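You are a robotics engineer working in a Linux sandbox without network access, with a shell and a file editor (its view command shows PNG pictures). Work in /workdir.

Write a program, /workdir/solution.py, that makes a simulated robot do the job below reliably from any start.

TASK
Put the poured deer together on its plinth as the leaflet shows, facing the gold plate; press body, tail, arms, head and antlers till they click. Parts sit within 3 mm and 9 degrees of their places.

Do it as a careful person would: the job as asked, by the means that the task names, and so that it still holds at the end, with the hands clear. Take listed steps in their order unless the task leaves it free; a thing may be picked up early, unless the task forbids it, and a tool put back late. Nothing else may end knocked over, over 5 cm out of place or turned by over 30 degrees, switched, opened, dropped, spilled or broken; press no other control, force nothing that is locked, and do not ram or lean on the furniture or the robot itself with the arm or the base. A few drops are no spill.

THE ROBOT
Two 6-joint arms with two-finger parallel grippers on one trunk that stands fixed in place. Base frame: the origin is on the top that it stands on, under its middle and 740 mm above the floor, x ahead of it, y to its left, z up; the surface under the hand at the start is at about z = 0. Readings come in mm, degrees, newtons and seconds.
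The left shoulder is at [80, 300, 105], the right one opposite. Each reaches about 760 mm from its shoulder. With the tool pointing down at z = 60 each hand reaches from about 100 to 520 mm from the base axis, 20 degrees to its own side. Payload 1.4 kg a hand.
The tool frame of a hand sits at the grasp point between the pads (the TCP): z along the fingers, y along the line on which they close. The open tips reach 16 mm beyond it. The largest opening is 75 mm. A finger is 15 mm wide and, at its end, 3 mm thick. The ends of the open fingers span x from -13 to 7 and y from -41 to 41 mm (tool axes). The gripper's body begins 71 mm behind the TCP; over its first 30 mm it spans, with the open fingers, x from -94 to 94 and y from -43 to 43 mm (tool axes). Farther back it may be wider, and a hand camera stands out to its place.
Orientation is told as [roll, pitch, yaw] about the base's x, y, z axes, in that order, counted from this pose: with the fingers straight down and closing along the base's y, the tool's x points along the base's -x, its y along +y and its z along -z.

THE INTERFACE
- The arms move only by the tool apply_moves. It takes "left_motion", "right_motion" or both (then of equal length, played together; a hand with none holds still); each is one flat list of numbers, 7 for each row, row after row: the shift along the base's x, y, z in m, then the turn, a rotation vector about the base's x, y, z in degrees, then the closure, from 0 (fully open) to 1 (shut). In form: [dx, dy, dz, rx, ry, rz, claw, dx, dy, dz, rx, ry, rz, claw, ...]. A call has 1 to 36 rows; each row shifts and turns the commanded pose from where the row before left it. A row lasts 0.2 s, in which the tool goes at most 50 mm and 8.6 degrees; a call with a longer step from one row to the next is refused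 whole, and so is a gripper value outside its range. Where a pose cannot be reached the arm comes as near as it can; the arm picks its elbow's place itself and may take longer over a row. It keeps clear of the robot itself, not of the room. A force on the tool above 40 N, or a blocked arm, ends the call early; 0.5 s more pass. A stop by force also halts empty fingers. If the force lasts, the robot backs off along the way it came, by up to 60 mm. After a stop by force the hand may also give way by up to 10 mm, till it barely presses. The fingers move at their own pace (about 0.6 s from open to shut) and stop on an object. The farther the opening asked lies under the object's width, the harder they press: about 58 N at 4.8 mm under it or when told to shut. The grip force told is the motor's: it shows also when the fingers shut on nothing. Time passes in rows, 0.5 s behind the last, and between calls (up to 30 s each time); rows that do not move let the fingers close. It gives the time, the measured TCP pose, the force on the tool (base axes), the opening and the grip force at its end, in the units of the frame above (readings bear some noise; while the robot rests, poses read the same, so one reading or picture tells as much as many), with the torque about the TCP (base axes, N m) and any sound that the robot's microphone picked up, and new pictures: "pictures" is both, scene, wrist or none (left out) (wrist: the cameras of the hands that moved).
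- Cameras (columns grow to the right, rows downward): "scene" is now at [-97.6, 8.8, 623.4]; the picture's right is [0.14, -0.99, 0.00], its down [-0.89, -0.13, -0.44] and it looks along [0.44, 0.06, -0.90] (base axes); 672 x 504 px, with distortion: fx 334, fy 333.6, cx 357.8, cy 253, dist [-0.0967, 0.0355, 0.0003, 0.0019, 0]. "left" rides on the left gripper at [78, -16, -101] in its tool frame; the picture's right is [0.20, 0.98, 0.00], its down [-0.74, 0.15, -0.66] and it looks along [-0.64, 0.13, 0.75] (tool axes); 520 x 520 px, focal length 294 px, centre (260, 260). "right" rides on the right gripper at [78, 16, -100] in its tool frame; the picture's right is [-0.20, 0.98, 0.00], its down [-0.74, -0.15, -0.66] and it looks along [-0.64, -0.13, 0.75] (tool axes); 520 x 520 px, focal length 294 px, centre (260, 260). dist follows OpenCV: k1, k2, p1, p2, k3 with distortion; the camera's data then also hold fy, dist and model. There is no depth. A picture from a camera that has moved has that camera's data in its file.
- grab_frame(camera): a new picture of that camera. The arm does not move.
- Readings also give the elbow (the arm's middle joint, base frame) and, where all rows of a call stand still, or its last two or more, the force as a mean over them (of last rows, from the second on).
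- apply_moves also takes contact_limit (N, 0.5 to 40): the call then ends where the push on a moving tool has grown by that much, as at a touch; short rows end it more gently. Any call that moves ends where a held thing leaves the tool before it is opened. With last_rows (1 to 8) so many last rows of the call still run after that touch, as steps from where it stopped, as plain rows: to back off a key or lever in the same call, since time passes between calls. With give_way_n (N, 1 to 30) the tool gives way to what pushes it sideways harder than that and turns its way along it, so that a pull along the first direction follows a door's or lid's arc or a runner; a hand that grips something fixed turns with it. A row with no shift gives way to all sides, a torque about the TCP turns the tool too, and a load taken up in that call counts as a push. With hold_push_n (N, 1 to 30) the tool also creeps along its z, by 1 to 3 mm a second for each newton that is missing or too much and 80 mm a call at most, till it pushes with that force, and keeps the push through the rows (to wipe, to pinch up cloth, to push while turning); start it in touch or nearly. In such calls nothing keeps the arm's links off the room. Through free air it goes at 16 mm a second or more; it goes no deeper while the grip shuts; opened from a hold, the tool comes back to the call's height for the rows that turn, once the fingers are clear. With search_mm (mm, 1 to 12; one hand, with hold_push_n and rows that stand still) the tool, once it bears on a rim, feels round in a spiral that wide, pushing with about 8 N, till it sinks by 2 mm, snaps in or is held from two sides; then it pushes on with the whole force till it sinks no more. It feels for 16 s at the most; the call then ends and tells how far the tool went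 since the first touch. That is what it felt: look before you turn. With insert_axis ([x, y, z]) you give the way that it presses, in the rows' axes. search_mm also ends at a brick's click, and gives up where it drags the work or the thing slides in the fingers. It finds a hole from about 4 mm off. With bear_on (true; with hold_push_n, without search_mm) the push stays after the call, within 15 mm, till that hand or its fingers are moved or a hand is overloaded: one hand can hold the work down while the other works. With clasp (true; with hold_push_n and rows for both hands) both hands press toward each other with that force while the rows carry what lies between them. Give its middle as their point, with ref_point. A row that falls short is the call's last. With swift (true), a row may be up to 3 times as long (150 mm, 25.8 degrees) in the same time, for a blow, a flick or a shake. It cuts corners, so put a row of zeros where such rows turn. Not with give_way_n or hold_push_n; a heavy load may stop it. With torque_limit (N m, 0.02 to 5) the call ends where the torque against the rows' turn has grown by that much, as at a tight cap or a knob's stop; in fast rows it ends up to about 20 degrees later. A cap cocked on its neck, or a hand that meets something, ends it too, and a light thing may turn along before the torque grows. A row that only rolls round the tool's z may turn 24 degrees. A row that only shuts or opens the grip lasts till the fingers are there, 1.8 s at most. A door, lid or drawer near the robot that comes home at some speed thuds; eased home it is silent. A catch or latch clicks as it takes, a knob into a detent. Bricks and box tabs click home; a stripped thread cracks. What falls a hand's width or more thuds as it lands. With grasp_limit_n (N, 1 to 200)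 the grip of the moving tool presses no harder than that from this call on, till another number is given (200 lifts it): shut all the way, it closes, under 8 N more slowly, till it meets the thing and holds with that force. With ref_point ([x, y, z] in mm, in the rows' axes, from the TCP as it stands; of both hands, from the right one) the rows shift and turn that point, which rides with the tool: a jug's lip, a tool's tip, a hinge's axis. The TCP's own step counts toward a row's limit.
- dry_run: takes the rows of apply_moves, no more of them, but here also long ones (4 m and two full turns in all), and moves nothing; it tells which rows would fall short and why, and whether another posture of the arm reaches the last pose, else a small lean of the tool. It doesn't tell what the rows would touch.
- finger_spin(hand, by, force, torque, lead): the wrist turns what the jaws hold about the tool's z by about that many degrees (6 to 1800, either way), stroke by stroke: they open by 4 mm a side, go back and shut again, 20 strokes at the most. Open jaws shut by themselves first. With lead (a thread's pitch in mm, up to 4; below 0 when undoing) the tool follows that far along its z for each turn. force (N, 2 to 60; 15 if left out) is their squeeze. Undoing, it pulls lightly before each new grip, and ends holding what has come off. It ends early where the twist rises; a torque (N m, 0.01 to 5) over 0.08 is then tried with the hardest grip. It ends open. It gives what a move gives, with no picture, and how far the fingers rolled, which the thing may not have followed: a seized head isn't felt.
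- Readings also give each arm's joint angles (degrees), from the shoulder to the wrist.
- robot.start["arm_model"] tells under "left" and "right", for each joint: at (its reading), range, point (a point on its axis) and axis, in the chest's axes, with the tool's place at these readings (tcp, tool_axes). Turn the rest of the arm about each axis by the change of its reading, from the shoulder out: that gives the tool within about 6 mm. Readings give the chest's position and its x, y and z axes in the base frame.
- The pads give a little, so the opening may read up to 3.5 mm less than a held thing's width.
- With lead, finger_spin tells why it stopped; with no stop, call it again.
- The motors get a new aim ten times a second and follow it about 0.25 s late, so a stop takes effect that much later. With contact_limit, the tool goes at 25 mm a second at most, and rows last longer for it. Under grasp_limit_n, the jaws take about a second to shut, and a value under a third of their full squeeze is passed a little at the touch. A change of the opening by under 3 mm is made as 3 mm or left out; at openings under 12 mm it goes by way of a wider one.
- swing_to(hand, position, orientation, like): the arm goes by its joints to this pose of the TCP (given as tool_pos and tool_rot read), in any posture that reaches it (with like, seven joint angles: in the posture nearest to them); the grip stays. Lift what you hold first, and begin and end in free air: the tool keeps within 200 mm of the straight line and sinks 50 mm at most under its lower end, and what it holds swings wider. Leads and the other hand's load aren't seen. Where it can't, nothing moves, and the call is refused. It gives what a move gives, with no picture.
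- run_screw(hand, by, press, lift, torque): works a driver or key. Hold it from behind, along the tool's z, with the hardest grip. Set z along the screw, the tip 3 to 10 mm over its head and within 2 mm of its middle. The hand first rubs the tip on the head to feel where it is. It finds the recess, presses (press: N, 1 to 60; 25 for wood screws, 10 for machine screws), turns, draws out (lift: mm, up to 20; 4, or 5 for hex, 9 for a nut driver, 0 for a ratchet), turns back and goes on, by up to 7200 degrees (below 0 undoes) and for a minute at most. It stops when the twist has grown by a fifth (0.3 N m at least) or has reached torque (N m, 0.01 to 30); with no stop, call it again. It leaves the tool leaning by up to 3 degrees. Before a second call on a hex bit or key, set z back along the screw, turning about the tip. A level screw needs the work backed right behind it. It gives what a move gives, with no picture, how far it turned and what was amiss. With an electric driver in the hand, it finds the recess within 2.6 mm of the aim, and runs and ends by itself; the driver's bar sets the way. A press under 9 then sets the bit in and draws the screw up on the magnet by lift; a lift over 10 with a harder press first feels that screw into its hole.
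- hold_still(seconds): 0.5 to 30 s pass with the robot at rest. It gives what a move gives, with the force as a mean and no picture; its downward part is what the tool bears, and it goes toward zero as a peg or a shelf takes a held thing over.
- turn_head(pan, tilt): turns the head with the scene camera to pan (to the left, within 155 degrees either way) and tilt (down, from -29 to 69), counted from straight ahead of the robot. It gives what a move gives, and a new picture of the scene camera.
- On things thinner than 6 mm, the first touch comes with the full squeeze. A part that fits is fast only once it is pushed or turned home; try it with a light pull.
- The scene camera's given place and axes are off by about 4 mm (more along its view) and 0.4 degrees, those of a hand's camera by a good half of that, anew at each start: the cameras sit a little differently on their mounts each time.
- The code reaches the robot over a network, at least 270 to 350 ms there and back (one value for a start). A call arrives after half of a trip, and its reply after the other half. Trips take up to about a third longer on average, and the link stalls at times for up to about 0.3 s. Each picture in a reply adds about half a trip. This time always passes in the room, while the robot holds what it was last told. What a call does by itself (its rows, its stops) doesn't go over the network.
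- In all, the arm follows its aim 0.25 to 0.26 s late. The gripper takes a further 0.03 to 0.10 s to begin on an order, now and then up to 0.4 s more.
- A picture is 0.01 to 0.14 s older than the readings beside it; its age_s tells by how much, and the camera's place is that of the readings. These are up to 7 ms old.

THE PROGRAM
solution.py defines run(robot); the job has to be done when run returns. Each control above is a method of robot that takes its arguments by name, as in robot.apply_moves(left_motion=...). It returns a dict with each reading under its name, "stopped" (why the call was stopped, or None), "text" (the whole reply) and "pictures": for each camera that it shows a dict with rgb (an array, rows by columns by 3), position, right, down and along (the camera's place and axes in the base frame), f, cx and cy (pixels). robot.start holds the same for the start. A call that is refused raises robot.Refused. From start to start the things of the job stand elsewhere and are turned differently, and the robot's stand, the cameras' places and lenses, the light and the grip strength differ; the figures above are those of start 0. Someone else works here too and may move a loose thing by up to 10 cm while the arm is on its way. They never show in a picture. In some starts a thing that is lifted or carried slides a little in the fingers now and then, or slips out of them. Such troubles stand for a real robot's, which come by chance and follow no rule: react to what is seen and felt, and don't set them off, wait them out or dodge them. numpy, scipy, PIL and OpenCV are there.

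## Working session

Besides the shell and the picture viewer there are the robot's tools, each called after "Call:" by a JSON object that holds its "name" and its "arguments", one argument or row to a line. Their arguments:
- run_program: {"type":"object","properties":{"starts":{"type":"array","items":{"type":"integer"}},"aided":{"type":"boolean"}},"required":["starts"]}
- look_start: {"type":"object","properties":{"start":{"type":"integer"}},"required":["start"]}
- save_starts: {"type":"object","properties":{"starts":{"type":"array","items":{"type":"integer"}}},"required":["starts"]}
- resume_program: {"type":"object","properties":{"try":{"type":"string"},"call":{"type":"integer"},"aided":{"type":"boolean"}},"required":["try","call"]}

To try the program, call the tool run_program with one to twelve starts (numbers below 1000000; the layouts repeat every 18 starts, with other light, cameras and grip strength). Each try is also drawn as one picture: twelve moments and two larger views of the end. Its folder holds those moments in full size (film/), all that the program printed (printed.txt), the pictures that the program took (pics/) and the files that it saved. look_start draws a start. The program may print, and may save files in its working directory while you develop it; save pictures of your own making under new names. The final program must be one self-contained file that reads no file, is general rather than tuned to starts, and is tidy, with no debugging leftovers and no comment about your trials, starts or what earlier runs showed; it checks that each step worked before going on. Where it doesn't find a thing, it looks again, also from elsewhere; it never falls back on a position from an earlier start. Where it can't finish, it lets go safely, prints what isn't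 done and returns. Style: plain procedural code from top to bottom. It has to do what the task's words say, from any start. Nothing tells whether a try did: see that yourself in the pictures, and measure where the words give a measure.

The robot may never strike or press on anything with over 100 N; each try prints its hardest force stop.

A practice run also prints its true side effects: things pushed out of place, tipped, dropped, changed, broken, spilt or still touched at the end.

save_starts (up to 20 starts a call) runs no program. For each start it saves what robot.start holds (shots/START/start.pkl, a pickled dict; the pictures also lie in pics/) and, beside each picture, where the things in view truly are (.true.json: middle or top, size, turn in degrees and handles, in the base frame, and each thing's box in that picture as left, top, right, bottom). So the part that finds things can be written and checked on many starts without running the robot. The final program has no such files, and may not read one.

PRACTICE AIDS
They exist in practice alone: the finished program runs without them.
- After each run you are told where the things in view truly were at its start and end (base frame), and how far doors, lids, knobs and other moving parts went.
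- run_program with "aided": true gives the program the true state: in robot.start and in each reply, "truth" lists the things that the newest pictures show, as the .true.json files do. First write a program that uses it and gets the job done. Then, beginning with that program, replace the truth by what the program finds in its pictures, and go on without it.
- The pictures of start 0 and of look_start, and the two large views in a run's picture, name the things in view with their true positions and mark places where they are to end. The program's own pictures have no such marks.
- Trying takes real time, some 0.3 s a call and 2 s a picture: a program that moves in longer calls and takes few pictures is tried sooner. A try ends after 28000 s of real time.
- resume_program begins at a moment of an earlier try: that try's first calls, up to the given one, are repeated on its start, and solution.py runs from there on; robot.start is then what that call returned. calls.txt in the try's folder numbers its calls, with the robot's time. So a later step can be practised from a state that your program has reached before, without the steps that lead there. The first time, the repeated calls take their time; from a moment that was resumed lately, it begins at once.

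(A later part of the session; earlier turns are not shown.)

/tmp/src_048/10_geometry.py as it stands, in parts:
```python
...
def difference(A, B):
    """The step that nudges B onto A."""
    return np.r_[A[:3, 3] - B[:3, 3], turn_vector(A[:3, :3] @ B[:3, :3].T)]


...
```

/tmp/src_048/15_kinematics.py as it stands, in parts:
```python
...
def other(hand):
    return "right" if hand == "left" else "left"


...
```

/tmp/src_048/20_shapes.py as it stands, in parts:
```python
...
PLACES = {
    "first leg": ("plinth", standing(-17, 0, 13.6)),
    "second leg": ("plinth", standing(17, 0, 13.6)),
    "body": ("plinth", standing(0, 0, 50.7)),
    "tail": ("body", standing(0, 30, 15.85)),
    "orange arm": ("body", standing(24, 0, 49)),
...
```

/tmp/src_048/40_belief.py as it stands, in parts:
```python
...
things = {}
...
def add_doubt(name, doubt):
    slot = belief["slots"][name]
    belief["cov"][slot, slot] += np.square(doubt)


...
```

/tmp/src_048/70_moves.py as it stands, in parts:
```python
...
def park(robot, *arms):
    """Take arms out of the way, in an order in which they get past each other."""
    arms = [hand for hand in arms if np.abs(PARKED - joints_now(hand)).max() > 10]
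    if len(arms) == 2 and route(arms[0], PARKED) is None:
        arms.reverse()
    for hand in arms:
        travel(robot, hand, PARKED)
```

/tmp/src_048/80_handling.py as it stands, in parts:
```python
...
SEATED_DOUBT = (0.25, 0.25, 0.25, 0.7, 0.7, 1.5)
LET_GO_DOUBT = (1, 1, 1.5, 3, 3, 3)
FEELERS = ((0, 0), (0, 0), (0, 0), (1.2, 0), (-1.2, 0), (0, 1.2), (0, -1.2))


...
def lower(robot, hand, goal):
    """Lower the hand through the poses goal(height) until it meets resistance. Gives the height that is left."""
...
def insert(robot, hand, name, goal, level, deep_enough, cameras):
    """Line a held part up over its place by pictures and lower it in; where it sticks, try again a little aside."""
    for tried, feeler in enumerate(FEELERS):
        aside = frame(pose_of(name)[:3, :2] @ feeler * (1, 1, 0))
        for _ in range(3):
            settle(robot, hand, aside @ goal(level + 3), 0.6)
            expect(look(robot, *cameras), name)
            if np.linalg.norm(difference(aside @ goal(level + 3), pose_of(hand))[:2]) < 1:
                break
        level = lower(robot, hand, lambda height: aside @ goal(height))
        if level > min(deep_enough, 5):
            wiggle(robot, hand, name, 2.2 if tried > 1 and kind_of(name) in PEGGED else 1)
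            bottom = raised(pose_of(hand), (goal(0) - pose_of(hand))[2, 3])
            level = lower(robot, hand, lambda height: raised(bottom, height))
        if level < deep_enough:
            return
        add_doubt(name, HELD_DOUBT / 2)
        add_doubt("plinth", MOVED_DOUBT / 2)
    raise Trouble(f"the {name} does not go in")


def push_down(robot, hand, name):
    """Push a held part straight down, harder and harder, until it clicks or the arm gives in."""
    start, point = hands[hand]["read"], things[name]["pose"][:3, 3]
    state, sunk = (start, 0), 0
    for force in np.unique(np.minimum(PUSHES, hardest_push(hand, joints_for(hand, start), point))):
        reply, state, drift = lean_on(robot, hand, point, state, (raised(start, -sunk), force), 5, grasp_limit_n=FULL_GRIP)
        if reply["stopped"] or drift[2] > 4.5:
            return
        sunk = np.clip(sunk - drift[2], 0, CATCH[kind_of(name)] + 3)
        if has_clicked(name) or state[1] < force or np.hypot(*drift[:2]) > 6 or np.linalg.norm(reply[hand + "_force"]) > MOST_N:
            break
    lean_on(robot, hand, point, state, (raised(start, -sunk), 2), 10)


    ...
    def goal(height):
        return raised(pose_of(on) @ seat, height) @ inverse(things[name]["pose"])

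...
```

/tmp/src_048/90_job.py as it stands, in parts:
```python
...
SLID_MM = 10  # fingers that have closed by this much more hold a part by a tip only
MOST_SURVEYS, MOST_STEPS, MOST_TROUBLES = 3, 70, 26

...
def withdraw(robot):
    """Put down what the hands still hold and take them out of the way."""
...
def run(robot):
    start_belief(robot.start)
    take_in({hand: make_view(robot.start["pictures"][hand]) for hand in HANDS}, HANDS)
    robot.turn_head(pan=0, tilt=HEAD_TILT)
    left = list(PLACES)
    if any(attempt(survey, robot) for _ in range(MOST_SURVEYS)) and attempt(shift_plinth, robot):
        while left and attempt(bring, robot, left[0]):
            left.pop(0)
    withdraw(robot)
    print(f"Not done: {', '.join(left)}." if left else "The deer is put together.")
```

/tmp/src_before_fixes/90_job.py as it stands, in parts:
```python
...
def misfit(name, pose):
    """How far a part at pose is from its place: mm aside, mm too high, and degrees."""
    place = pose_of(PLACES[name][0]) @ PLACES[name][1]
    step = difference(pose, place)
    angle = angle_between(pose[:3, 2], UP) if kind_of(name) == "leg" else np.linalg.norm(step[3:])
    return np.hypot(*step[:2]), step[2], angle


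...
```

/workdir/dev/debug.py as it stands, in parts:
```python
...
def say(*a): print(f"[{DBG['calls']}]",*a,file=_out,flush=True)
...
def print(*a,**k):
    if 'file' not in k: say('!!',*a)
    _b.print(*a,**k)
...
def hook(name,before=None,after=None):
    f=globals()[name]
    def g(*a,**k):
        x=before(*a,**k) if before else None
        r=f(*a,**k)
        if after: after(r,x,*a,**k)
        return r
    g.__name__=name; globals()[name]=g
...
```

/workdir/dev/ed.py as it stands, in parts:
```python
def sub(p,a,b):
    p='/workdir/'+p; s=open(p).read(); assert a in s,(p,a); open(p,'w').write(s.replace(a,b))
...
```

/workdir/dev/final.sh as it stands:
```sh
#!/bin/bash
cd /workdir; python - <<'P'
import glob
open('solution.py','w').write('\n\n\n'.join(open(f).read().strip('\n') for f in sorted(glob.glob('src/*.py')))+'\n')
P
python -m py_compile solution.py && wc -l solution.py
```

```bash
cd /workdir; cat > solution.py <<'P'
def run(robot):
    r = robot.grab_frame(camera="scene")
    print([(x['name'], x['centre'], x.get('yaw'), x.get('tilt')) for x in (r.get('truth') or []) if any(w in x['name'] for w in ('collar', 'plinth', 'body'))])
P
grep -h "left collar\|grip collar" runs/04[567]_*/out.txt | cut -c1-90 | paste - - | head -50
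```

```text
[405] grip collar [-0.2 -0.1 -0.2  0.1 -0.2  0. ] 31.4 31.3	[423] left collar on None 
[432] grip collar [-0.1 -0.4  0.4 -0.2 -0.1  0.2] 39.8 39.1	[465] left collar on body [-0.3 -0.2  0.4  0.4 -1.1  0.4]
[342] grip collar [-0.4  0.5 -0.1  0.   0.1 -0.2] 40.4 39.4	[360] left collar on body [ 0.2  0.3  0.4 -0.2 -1.4 -0.4]
[309] grip collar [ 0.5  0.2  0.3  0.  -0.3 -0.3] 31.5 31.5	[323] left collar on None 
[337] grip collar [ 1.   0.1 -0.3 -0.2  0.1 -0. ] 31.5 31.5	[351] left collar on body [ 0.  -0.3  0.1 -0.8  1.1  0.5]
[372] grip collar [ 0.2  0.1  0.1  0.2  0.2 -0.1] 37.8 36.7	[402] grip collar [-0.  -0.   2.5 -0.  -0.3  0.3] 31.5 32.1
[417] grip collar [ 0.2  0.1 -1.2 -0.1 -0.2  0.1] 39.8 39.2	[435] left collar on body [-0.2 -0.5  0.4 -0.  -1.  -0.3]
[359] grip collar [ 0.5 -0.3  0.1  0.2  0.1  0.1] 31.4 31.5	[378] left collar on body [ 0.1 -0.1  0.5  2.2  0.  -0.2]
[563] grip collar [ 0.   0.5 -1.  -0.1 -0.  -0.2] 31.5 31.2	[581] left collar on body [ 0.2 -0.4  0.5  0.6  0.7  2.7]
[353] grip collar [ 0.2  0.6  0.   0.  -0.1  0. ] 31.5 31.2	[371] left collar on None 
[386] grip collar [-0.3  0.8 -0.9 -0.1 -0.1  0.1] 31.5 31.2	[400] left collar on body [ 0.3 -0.2  0.3  0.5  0.1 -0.5]
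[308] grip collar [ 0.1  0.4 -0.5 -0.  -0.1 -0.1] 34.3 30.4	[337] grip collar [ 0.3  0.4 -0.1 -0.1 -0.1 -0. ] 31.4 30.4
[354] grip collar [ 0.3 -0.3 -0.   0.1 -0.1  0.2] 39.8 39.4	[376] left collar on body [-0.  -0.1  0.3  0.4 -1.2  1.1]
[373] grip collar [ 0.1 -0.6  0.1  0.1 -0.   0.1] 31.5 31.3	[389] left collar on body [ 0.5 -0.2  0.7 -0.2 -1.   0.3]
[466] grip collar [-0.2 -0.5 -1.6  0.1 -0.   0.1] 40.4 39.6	[480] left collar on body [ 0.1  0.2  0.7  0.9 -1.  -0.1]
[385] grip collar [ 0.   0.6 -1.8  0.1  0.   0.1] 31.4 31.3	[397] grip collar [-0.1 -0.6  0.  -0.3 -0.2 -0.1] 39.8 39.1
[411] grip collar [-0.1 -0.2 -0.8  0.1  0.3  0.5] 31.5 31.3	[432] left collar on body [-0.2 -0.2  0.6  0.8 -0.3 -0.1]
[380] grip collar [ 0.3  0.3 -1.   0.   0.2 -0. ] 31.5 31.5	[401] left collar on body [-0.4  0.3  0.3 -0.4 -0.2 -0.7]
[329] grip collar [ 0.6  0.1 -1.2  0.   0.  -0. ] 31.4 31.4	[351] left collar on body [ 0.2  0.1  0.4  0.1 -0.3 -1.1]
[645] grip collar [-0.6  0.3 -0.4  0.1 -0.  -0.1] 31.4 31.2	[662] left collar on body [ 0.4 -0.5  0.4 -0.  -0.4 -0.7]
[336] grip collar [ 0.2 -0.2 -0.6 -0.   0.1  0. ] 40.4 39.7	[352] left collar on body [ 0.3 -0.4  0.4 -0.5  0.9 -0.1]
[334] grip collar [-0.1  0.4 -0.   0.1  0.1  0. ] 31.4 31.4	[350] left collar on body [-0.1  0.3  0.1 -0.8  1.  -0.8]
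[380] grip collar [-0.   0.  -0.7 -0.2 -0.1  0.2] 31.5 30.8	[410] grip collar [ 0.5  0.2  0.2  0.1 -0.3  0.1] 31.5 30.6
[423] grip collar [-0.1 -0.5 -0.2 -0.1 -0.1 -0.1] 31.5 31.4	[440] left collar on body [ 0.2 -0.3  0.3  0.8 -0.1  0.5]
[424] grip collar [-0.6 -0.1  0.5 -0.3  0.2 -0.2] 31.4 31.3	[439] left collar on body [ 0.  -0.2  0.4 -1.   0.6 -0.7]
[366] grip collar [ 0.1  0.1  0.1 -0.1 -0.2 -0.1] 31.4 31.4	[385] left collar on body [ 0.2  0.2  0.6  0.3  0.8 -0.7]
[315] grip collar [-0.5  0.1 -0.7  0.1 -0.1 -0. ] 31.4 31.3	[340] left collar on body [ 0.1 -0.3  0.3  0.1  0.9  1. ]
[392] grip collar [-0.2  0.2 -0.7  0.2  0.2  0.1] 31.5 31.3	[411] left collar on body [ 0.1 -0.5  0.2 -0.4 -0.3  0.8]
[357] grip collar [ 0.4 -0.1  1.  -0.2 -0.2  0.1] 40.4 39.6	[370] left collar on body [-0.  -0.4  0.5  0.8 -1.2 -0.4]
[407] grip collar [ 0.2 -0.3 -0.9  0.1 -0.1  0.1] 31.5 31.4	[428] left collar on body [ 0.4 -0.2  0.6 -0.3 -0.2  0.8]
[408] grip collar [-0.1 -0.   0.4  0.   0.  -0. ] 31.5 31.3	[425] left collar on None 
[438] grip collar [-0.5  0.   0.   0.1  0.   0.1] 31.5 31.3	[451] left collar on body [ 0.2 -0.3  0.2  0.7 -0.2 -0.1]
[362] grip collar [-0.2  0.2 -0.4  0.1  0.   0.2] 31.5 31.3	[380] left collar on None 
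[390] grip collar [-0.3  0.3 -0.6 -0.  -0.  -0.2] 31.5 31.3	[406] left collar on body [-0.1  0.3  0.3 -0.   0.9  0.2]
[362] grip collar [ 0.2  0.1 -0.5 -0.   0.1 -0.3] 31.5 31.5	[379] left collar on body [ 0.2  0.2  0.4 -0.3 -0.6  0.5]
[397] grip collar [ 0.3 -0.4 -0.8 -0.   0.1 -0.1] 40.4 39.4	[411] left collar on body [ 0.   0.2  0.7  0.5 -0.6 -0.1]
[386] grip collar [-0.2 -0.1 -1.3  0.   0.1 -0.1] 31.4 31.3	[398] grip collar [ 0.2 -0.6 -0.2 -0.1  0.   0.1] 39.8 39.1
[414] grip collar [ 0.1 -0.6  0.3 -0.1 -0.2 -0.3] 31.5 31.3	[437] left collar on body [ 0.4  0.   0.6  0.7 -0.5  1.2]
[361] grip collar [-0.4  0.3 -0.3  0.2  0.  -0. ] 31.4 31.4	[378] left collar on body [-0.  -0.1  0.3  0.4 -0.8  0.6]
[352] grip collar [-0.2 -0.  -0.2 -0.  -0.1  0.1] 31.4 31.4	[374] left collar on body [ 0.2 -0.2  0.3  0.1 -0.4 -0.9]
[394] grip collar [-0.3  0.9 -0.6  0.1  0.  -0.1] 31.4 31.4	[416] left collar on body [-0.4 -0.4  0.2 -0.9  0.7 -0.7]
[390] grip collar [ 0.3  0.5  0.2 -0.   0.1  0.3] 37.8 36.7	[417] grip collar [ 0.3  0.4 -0.5  0.1  0.1 -0.1] 31.5 31.3
[433] grip collar [ 0.3 -0.4 -0.6  0.1  0.3  0.2] 39.8 38.9	[451] left collar on body [-0.2  0.   0.3  0.3 -1.  -0.6]
[413] grip collar [ 0.2  0.1 -0.6 -0.2  0.1 -0. ] 31.5 30.7	[430] left collar on None 
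[445] grip collar [-0.2  0.2  0.4 -0.1 -0.1  0. ] 31.4 31.4	[461] left collar on body [-0.5 -0.2  0.4 -0.5  0.   0.1]
[383] grip collar [ 0.2 -0.1  0.6 -0.  -0.  -0. ] 31.4 31.2	[402] left collar on body [-0.   0.   0.4  1.4 -0.   0.2]
```

Call:
{"name": "resume_program", "arguments": {
  "try": "048_start325",
  "call": 359,
  "aided": true
}}

```text
start 325: the program ran to its end; ended at 881 s after 1 calls; force stops 0; side effects: none; picture: runs/052_start325/film.png
truly, at the start (base frame, mm): figure plinth middle [414.0, 221.0, 32.0], turned 7.0 degrees; deer leg middle [156.0, -31.0, 18.0], turned -61.0 degrees; deer leg middle [309.0, 7.0, 18.0], turned 111.0 degrees; bell collar middle [272.0, -104.0, 6.0], turned -22.0 degrees; deer body middle [475.0, 28.0, 37.0], turned -121.0 degrees; deer head middle [172.0, 211.0, 23.0], turned -2.0 degrees; deer tail middle [415.0, -143.0, 51.0], turned -87.0 degrees; deer arm middle [251.0, -257.0, 10.0], turned 139.0 degrees; antler middle [402.0, -102.0, 61.0], turned -177.0 degrees; deer arm middle [312.0, -178.0, 10.0], turned -42.0 degrees; antler middle [408.0, -227.0, 61.0], turned 3.0 degrees; figure parts rack middle [411.0, -143.0, 22.0], turned -87.0 degrees; deer leaflet middle [654.0, 61.0, 133.0], turned -95.0 degrees
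truly, at the end (base frame, mm): figure plinth middle [418.0, 222.0, 32.0], turned 8.0 degrees; deer leg middle [434.0, 225.0, 32.0], turned 21.0 degrees; deer leg middle [401.0, 220.0, 32.0], turned 179.0 degrees; bell collar middle [419.0, 218.0, 106.0], turned 8.0 degrees; deer body middle [417.0, 227.0, 87.0], turned 8.0 degrees; deer head middle [172.0, 211.0, 23.0], turned -2.0 degrees; deer tail middle [413.0, 256.0, 74.0], turned 7.0 degrees; deer arm middle [453.0, 227.0, 89.0], turned 8.0 degrees; antler middle [402.0, -102.0, 61.0], turned -177.0 degrees; deer arm middle [382.0, 218.0, 89.0], turned 7.0 degrees; figure parts rack middle [411.0, -143.0, 22.0], turned -87.0 degrees; deer leaflet middle [654.0, 61.0, 133.0], turned -95.0 degrees
[('figure plinth', [418.0, 222.0, 32.0], 8.0, 0), ('bell collar', [419.0, 218.0, 106.0], 8.0, 0), ('deer body', [417.0, 227.0, 87.0], 8.0, 0)]
```

```bash
cd /workdir; dev/final.sh
```

```text
2914 solution.py
```

```bash
cd /workdir; python - <<'P'
import re,glob
for d in sorted(glob.glob('runs/04[4567]_*')):
    try: L=open(d+'/out.txt').read().split('\n')
    except: continue
    on=False; out=[]
    for l in L:
        if 'plan head' in l: on='to body' in l or 'PRESS' in l
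        elif 'plan gold' in l: on=False
        if not on: continue
        m=re.search(r'down \[(.*?)\]',l)
        if m: v=[float(x) for x in m[1].split()]; out.append(f'down {v[2]:.1f}')
        m=re.search(r'lean (\d+) .*moved \[(.*?)\]',l)
        if m and int(m[1])>6: v=[float(x) for x in m[2].split()]; out.append(f'{m[1]}:{v[2]:.1f}')
        elif m and int(m[1])==2: v=[float(x) for x in m[2].split()]; out.append(f'end {v[2]:.1f}')
        if 'snap' in l: out.append('SNAP')
        if '!!' in l: out.append(l[6:50])
    print(d[5:],' '.join(out))
P
cat > solution.py <<'P'
def run(robot):
    r = robot.grab_frame(camera="scene")
    print([(x['name'], x['centre'], x.get('yaw'), x.get('tilt')) for x in (r.get('truth') or []) if any(w in x['name'] for w in ('collar', 'plinth', 'body', 'head'))])
P
```

```text
045_start1023 down 8.7 down 7.0 12:-2.4 17:-3.3 22:-4.9 SNAP 27:-12.0 end -6.7
045_start1049 down 7.6 down 6.4 12:-1.7 17:-3.7 22:-5.7 SNAP 27:-12.9 end -7.0
045_start246 down 7.9 down 6.3 12:-2.4 17:-3.9 22:-7.7 27:-10.9 SNAP 31:-14.9 end -6.3
045_start257 down 7.9 down 6.3 12:-2.2 17:-5.2 22:-9.7 SNAP 27:-14.3 end -6.5
045_start260 down 8.5 down 7.0 12:-1.4 17:-2.1 22:-4.5 27:-7.3 SNAP 31:-14.4 end -6.9
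045_start261 
045_start262 down 7.9 down 6.5 12:-1.5 17:-2.7 SNAP 22:-7.3 end -6.3
045_start263 down 7.8 down 6.3 12:-1.3 17:-3.2 22:-4.5 27:-9.0 SNAP 31:-11.0 end -6.2
045_start264 down 8.0 down 6.0 12:-2.1 17:-3.5 22:-7.2 SNAP 27:-13.6 end -5.9
045_start265 down 9.1 down 7.6 12:-2.6 17:-4.7 22:-7.4 27:-12.2 SNAP 31:-16.2 end -7.3
045_start266 down 8.1 down 6.5 12:-2.1 17:-3.3 SNAP 22:-8.3 end -6.3
045_start267 down 8.4 down 6.5 12:-1.8 17:-3.1 22:-4.5 SNAP 27:-10.8 end -6.2
046_start261 down 8.4 down 6.3 12:-2.8 17:-5.0 22:-9.7 SNAP 27:-17.0 end -6.4
046_start268 down 9.3 down 7.2 12:-1.8 17:-3.8 22:-6.0 27:-12.0 SNAP 31:-16.3 end -7.5
046_start269 down 8.5 down 6.6 12:-1.7 17:-3.7 22:-6.4 SNAP 27:-13.7 end -6.5
046_start270 down 8.5 down 7.2 12:-2.7 17:-4.0 22:-6.9 SNAP 27:-12.3 end -7.0
046_start271 down 8.8 down 6.8 12:-2.0 17:-3.3 22:-4.9 SNAP 27:-10.5 end -6.3
046_start272 down 8.8 down 7.5 12:-1.4 17:-2.3 22:-3.4 27:-8.0 SNAP 31:-11.4 end -7.0
046_start273 down 8.0 down 6.6 12:-1.5 17:-2.5 22:-3.8 SNAP 27:-9.6 end -6.2
046_start274 down 8.7 down 6.6 12:-2.9 17:-4.4 22:-7.5 27:-13.4 SNAP 31:-18.6 end -6.9
046_start276 down 8.0 down 6.0 12:-1.7 17:-3.6 22:-6.8 SNAP 27:-13.2 end -5.4
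046_start278 down 8.2 down 7.3 12:-2.6 17:-4.3 22:-5.7 SNAP 27:-11.7 end -7.4
046_start283 
046_start284 down 8.0 down 6.4 12:-1.9 17:-3.6 SNAP 22:-8.2 end -5.7
047_start283 down 8.6 down 6.8 12:-2.5 17:-4.0 22:-7.1 SNAP 27:-14.4 end -6.3
047_start299 down 7.6 down 6.7 12:-1.4 17:-2.7 22:-5.2 SNAP 27:-9.7 end -6.5
047_start300 down 7.8 down 6.1 12:-2.3 17:-3.6 22:-7.6 SNAP 27:-14.2 end -6.1
047_start301 down 8.4 down 6.4 12:-2.6 17:-4.3 22:-7.0 SNAP 27:-14.6 end -6.4
047_start302 down 7.7 down 6.0 12:-1.9 17:-3.1 SNAP 22:-8.0 end -5.6
047_start303 down 9.0 down 7.5 12:-2.2 17:-3.6 22:-5.0 27:-9.9 SNAP 31:-14.7 end -7.3
047_start304 down 7.1 down 5.5 12:-1.8 17:-3.3 SNAP 22:-8.5 end -5.8
047_start305 down 7.8 down 6.5 12:-2.1 17:-2.9 22:-5.7 27:-11.3 SNAP 31:-15.8 end -6.7
047_start309 down 8.7 down 6.4 12:-0.8 17:-2.0 22:-3.8 27:-7.7 SNAP 31:-11.3 end -6.2
047_start311 down 8.0 down 6.5 12:-2.9 17:-6.0 SNAP 22:-13.3 end -6.7
047_start313 down 8.2 down 7.0 12:-2.2 17:-3.2 22:-5.6 SNAP 27:-9.9 end -7.1
047_start316 !! head: the head has slipped out of the lef down 8.9 down 6.6 12:-2.6 17:-4.1 22:-9.7 SNAP 27:-15.6 end -6.2
```

Call:
{"name": "resume_program", "arguments": {
  "try": "048_start325",
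  "call": 383,
  "aided": true
}}

```text
start 325: the program ran to its end; ended at 942 s after 1 calls; force stops 0; side effects: deer head is still touched; picture: runs/053_start325/film.png
truly, at the start (base frame, mm): figure plinth middle [414.0, 221.0, 32.0], turned 7.0 degrees; deer leg middle [156.0, -31.0, 18.0], turned -61.0 degrees; deer leg middle [309.0, 7.0, 18.0], turned 111.0 degrees; bell collar middle [272.0, -104.0, 6.0], turned -22.0 degrees; deer body middle [475.0, 28.0, 37.0], turned -121.0 degrees; deer head middle [172.0, 211.0, 23.0], turned -2.0 degrees; deer tail middle [415.0, -143.0, 51.0], turned -87.0 degrees; deer arm middle [251.0, -257.0, 10.0], turned 139.0 degrees; antler middle [402.0, -102.0, 61.0], turned -177.0 degrees; deer arm middle [312.0, -178.0, 10.0], turned -42.0 degrees; antler middle [408.0, -227.0, 61.0], turned 3.0 degrees; figure parts rack middle [411.0, -143.0, 22.0], turned -87.0 degrees; deer leaflet middle [654.0, 61.0, 133.0], turned -95.0 degrees
truly, at the end (base frame, mm): figure plinth middle [418.0, 222.0, 32.0], turned 8.0 degrees; deer leg middle [435.0, 224.0, 32.0], turned 21.0 degrees; deer leg middle [401.0, 220.0, 32.0], turned 179.0 degrees; bell collar middle [419.0, 217.0, 106.0], turned 12.0 degrees; deer body middle [417.0, 227.0, 87.0], turned 8.0 degrees; deer head middle [418.0, 218.0, 143.0], turned 7.0 degrees; deer tail middle [413.0, 256.0, 74.0], turned 7.0 degrees; deer arm middle [453.0, 227.0, 89.0], turned 8.0 degrees; antler middle [402.0, -102.0, 61.0], turned -177.0 degrees; deer arm middle [382.0, 217.0, 89.0], turned 7.0 degrees; deer leaflet middle [654.0, 61.0, 133.0], turned -95.0 degrees; figure parts rack middle [411.0, -143.0, 22.0], turned -87.0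 degrees
[('figure plinth', [418.0, 222.0, 32.0], 8.0, 0), ('bell collar', [419.0, 217.0, 106.0], 11.0, 0), ('deer body', [417.0, 227.0, 87.0], 8.0, 0), ('deer head', [418.0, 218.0, 143.0], 7.0, 1)]
```

Call:
{"name": "resume_program", "arguments": {
  "try": "048_start325",
  "call": 397,
  "aided": true
}}

```text
start 325: the program ran to its end; ended at 970 s after 1 calls; force stops 0; side effects: deer head is still touched; picture: runs/054_start325/film.png
truly, at the start (base frame, mm): figure plinth middle [414.0, 221.0, 32.0], turned 7.0 degrees; deer leg middle [156.0, -31.0, 18.0], turned -61.0 degrees; deer leg middle [309.0, 7.0, 18.0], turned 111.0 degrees; bell collar middle [272.0, -104.0, 6.0], turned -22.0 degrees; deer body middle [475.0, 28.0, 37.0], turned -121.0 degrees; deer head middle [172.0, 211.0, 23.0], turned -2.0 degrees; deer tail middle [415.0, -143.0, 51.0], turned -87.0 degrees; deer arm middle [251.0, -257.0, 10.0], turned 139.0 degrees; antler middle [402.0, -102.0, 61.0], turned -177.0 degrees; deer arm middle [312.0, -178.0, 10.0], turned -42.0 degrees; antler middle [408.0, -227.0, 61.0], turned 3.0 degrees; figure parts rack middle [411.0, -143.0, 22.0], turned -87.0 degrees; deer leaflet middle [654.0, 61.0, 133.0], turned -95.0 degrees
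truly, at the end (base frame, mm): figure plinth middle [417.0, 222.0, 32.0], turned 6.0 degrees; deer leg middle [401.0, 220.0, 32.0], turned 178.0 degrees; bell collar middle [418.0, 217.0, 106.0], turned 14.0 degrees; deer body middle [417.0, 227.0, 87.0], turned 6.0 degrees; deer head middle [418.0, 218.0, 137.0], turned 8.0 degrees; deer tail middle [414.0, 256.0, 74.0], turned 5.0 degrees; antler middle [402.0, -102.0, 61.0], turned -177.0 degrees; deer arm middle [382.0, 218.0, 89.0], turned 6.0 degrees; antler middle [408.0, -227.0, 61.0], turned 3.0 degrees; deer leaflet middle [654.0, 61.0, 133.0], turned -95.0 degrees; figure parts rack middle [411.0, -143.0, 22.0], turned -87.0 degrees
[('figure plinth', [417.0, 222.0, 32.0], 6.0, 0), ('bell collar', [418.0, 217.0, 106.0], 14.0, 0), ('deer body', [417.0, 227.0, 87.0], 6.0, 0), ('deer head', [418.0, 218.0, 138.0], 8.0, 1)]
```

```bash
cd /workdir; dev/final.sh
```

```text
2914 solution.py
```

```bash
cd /workdir; cat > solution.py <<'P'
def run(robot):
    def show():
        r = robot.grab_frame(camera="scene")
        print(r.get('time_s'), [(x['name'][-6:], x['centre'], x.get('yaw')) for x in (r.get('truth') or []) if any(w in x['name'] for w in ('collar', 'body', 'head'))])
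    show()
    for _ in range(4):
        robot.hold_still(seconds=15)
        show()
P
```

```text
(no output)
```

Call:
{"name": "resume_program", "arguments": {
  "try": "048_start325",
  "call": 381,
  "aided": true
}}

```text
start 325: the program ran to its end; ended at 995 s after 9 calls; force stops 0; side effects: deer head is still touched; picture: runs/055_start325/film.png
truly, at the start (base frame, mm): figure plinth middle [414.0, 221.0, 32.0], turned 7.0 degrees; deer leg middle [156.0, -31.0, 18.0], turned -61.0 degrees; deer leg middle [309.0, 7.0, 18.0], turned 111.0 degrees; bell collar middle [272.0, -104.0, 6.0], turned -22.0 degrees; deer body middle [475.0, 28.0, 37.0], turned -121.0 degrees; deer head middle [172.0, 211.0, 23.0], turned -2.0 degrees; deer tail middle [415.0, -143.0, 51.0], turned -87.0 degrees; deer arm middle [251.0, -257.0, 10.0], turned 139.0 degrees; antler middle [402.0, -102.0, 61.0], turned -177.0 degrees; deer arm middle [312.0, -178.0, 10.0], turned -42.0 degrees; antler middle [408.0, -227.0, 61.0], turned 3.0 degrees; figure parts rack middle [411.0, -143.0, 22.0], turned -87.0 degrees; deer leaflet middle [654.0, 61.0, 133.0], turned -95.0 degrees
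truly, at the end (base frame, mm): figure plinth middle [418.0, 222.0, 32.0], turned 8.0 degrees; deer leg middle [434.0, 225.0, 32.0], turned 21.0 degrees; deer leg middle [401.0, 220.0, 32.0], turned 179.0 degrees; bell collar middle [419.0, 218.0, 106.0], turned 8.0 degrees; deer body middle [417.0, 227.0, 87.0], turned 8.0 degrees; deer head middle [417.0, 217.0, 150.0], turned 7.0 degrees; deer tail middle [413.0, 256.0, 74.0], turned 7.0 degrees; deer arm middle [453.0, 227.0, 89.0], turned 8.0 degrees; antler middle [402.0, -102.0, 61.0], turned -177.0 degrees; deer arm middle [382.0, 218.0, 89.0], turned 7.0 degrees; deer leaflet middle [654.0, 61.0, 133.0], turned -95.0 degrees; figure parts rack middle [411.0, -143.0, 22.0], turned -87.0 degrees
None [('collar', [419.0, 218.0, 106.0], 8.0), ('r body', [417.0, 227.0, 87.0], 8.0), ('r head', [418.0, 218.0, 150.0], 7.0)]
None [('collar', [419.0, 218.0, 106.0], 8.0), ('r body', [417.0, 227.0, 87.0], 8.0), ('r head', [418.0, 217.0, 150.0], 7.0)]
None [('collar', [419.0, 218.0, 106.0], 8.0), ('r body', [417.0, 227.0, 87.0], 8.0), ('r head', [418.0, 217.0, 150.0], 7.0)]
None [('collar', [419.0, 218.0, 106.0], 8.0), ('r body', [417.0, 227.0, 87.0], 8.0), ('r head', [417.0, 217.0, 150.0], 7.0)]
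None [('collar', [419.0, 218.0, 106.0], 8.0), ('r body', [417.0, 227.0, 87.0], 8.0), ('r head', [417.0, 217.0, 150.0], 7.0)]
```

Call:
{"name": "resume_program", "arguments": {
  "try": "048_start325",
  "call": 383,
  "aided": true
}}

```text
start 325: the program ran to its end; ended at 1008 s after 9 calls; force stops 0; side effects: deer head is still touched; picture: runs/056_start325/film.png
truly, at the start (base frame, mm): figure plinth middle [414.0, 221.0, 32.0], turned 7.0 degrees; deer leg middle [156.0, -31.0, 18.0], turned -61.0 degrees; deer leg middle [309.0, 7.0, 18.0], turned 111.0 degrees; bell collar middle [272.0, -104.0, 6.0], turned -22.0 degrees; deer body middle [475.0, 28.0, 37.0], turned -121.0 degrees; deer head middle [172.0, 211.0, 23.0], turned -2.0 degrees; deer tail middle [415.0, -143.0, 51.0], turned -87.0 degrees; deer arm middle [251.0, -257.0, 10.0], turned 139.0 degrees; antler middle [402.0, -102.0, 61.0], turned -177.0 degrees; deer arm middle [312.0, -178.0, 10.0], turned -42.0 degrees; antler middle [408.0, -227.0, 61.0], turned 3.0 degrees; figure parts rack middle [411.0, -143.0, 22.0], turned -87.0 degrees; deer leaflet middle [654.0, 61.0, 133.0], turned -95.0 degrees
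truly, at the end (base frame, mm): figure plinth middle [417.0, 222.0, 32.0], turned 8.0 degrees; deer leg middle [434.0, 224.0, 32.0], turned 21.0 degrees; deer leg middle [401.0, 220.0, 32.0], turned 179.0 degrees; bell collar middle [419.0, 217.0, 106.0], turned 23.0 degrees; deer body middle [417.0, 227.0, 87.0], turned 8.0 degrees; deer head middle [418.0, 218.0, 141.0], turned 8.0 degrees; deer tail middle [413.0, 256.0, 74.0], turned 7.0 degrees; deer arm middle [453.0, 227.0, 89.0], turned 8.0 degrees; antler middle [402.0, -102.0, 61.0], turned -177.0 degrees; deer arm middle [382.0, 217.0, 89.0], turned 7.0 degrees; deer leaflet middle [654.0, 61.0, 133.0], turned -95.0 degrees; figure parts rack middle [411.0, -143.0, 22.0], turned -87.0 degrees
None [('collar', [419.0, 217.0, 106.0], 11.0), ('r body', [417.0, 227.0, 87.0], 8.0), ('r head', [418.0, 218.0, 143.0], 7.0)]
None [('collar', [419.0, 217.0, 106.0], 15.0), ('r body', [417.0, 227.0, 87.0], 8.0), ('r head', [418.0, 218.0, 142.0], 7.0)]
None [('collar', [419.0, 217.0, 106.0], 20.0), ('r body', [417.0, 227.0, 87.0], 8.0), ('r head', [418.0, 218.0, 141.0], 7.0)]
None [('collar', [419.0, 217.0, 106.0], 23.0), ('r body', [417.0, 227.0, 87.0], 8.0), ('r head', [418.0, 218.0, 141.0], 8.0)]
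None [('collar', [419.0, 217.0, 106.0], 23.0), ('r body', [417.0, 227.0, 87.0], 8.0), ('r head', [418.0, 218.0, 141.0], 8.0)]
```

```bash
cd /workdir; dev/final.sh
```

```text
2914 solution.py
```

```bash
cd /workdir; cat dev/ed.py; python - <<'P'
exec(open('/workdir/dev/ed.py').read())
sub('src/80_handling.py','''                break
        level = lower(robot, hand, lambda height: aside @ goal(height))
        if level > min(deep_enough, 5):
''','''                break
        if name == "head":  # nothing may wait once it bears on its catch: that shakes the loose collar round
            park(robot, other(hand))
        level = lower(robot, hand, lambda height: aside @ goal(height))
        if level > deep_enough:
''')
sub('src/80_handling.py','''LET_GO_DOUBT = (1, 1, 1.5, 3, 3, 3)
''','''LET_GO_DOUBT = (1, 1, 1.5, 3, 3, 3)
SHAKEN_DOUBT = (0.2, 0.2, 0, 0, 0, 3)
''')
sub('src/80_handling.py','''    push_down(robot, hand, name)
    if not has_clicked''','''    push_down(robot, hand, name)
    if things["collar"]["on"] == "body":
        add_doubt("collar", SHAKEN_DOUBT)
    if not has_clicked''')
sub('src/90_job.py','''MOST_SURVEYS, MOST_STEPS''','''MOST_TURN = 9
MOST_SURVEYS, MOST_STEPS''')
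sub('src/90_job.py','''            left.pop(0)
    withdraw(robot)
''','''            left.pop(0)
    if "collar" not in left and misfit("collar")[2] > MOST_TURN:
        left.insert(0, "collar")
    withdraw(robot)
''')
P
cat >> dev/debug.py <<'P'
hook('withdraw',lambda robot:say('END collar',difference(things['collar']['pose'],PLACES['collar'][1]) if 'collar' in things else None))
P
grep -n "park(robot, other(hand))" src/80_handling.py | head; dev/mk.sh full
```

```text
def sub(p,a,b):
    p='/workdir/'+p; s=open(p).read(); assert a in s,(p,a); open(p,'w').write(s.replace(a,b))
def between(p,a,b,new):
    p='/workdir/'+p; s=open(p).read(); i=s.index(a); j=s.index(b,i) if b else len(s); open(p,'w').write(s[:i]+new+s[j:])
68:    park(robot, other(hand))
178:            park(robot, other(hand))
207:    park(robot, other(hand))
247:    park(robot, other(hand))
279:    park(robot, other(hand))
290:    park(robot, other(hand))
3000 solution.py
```

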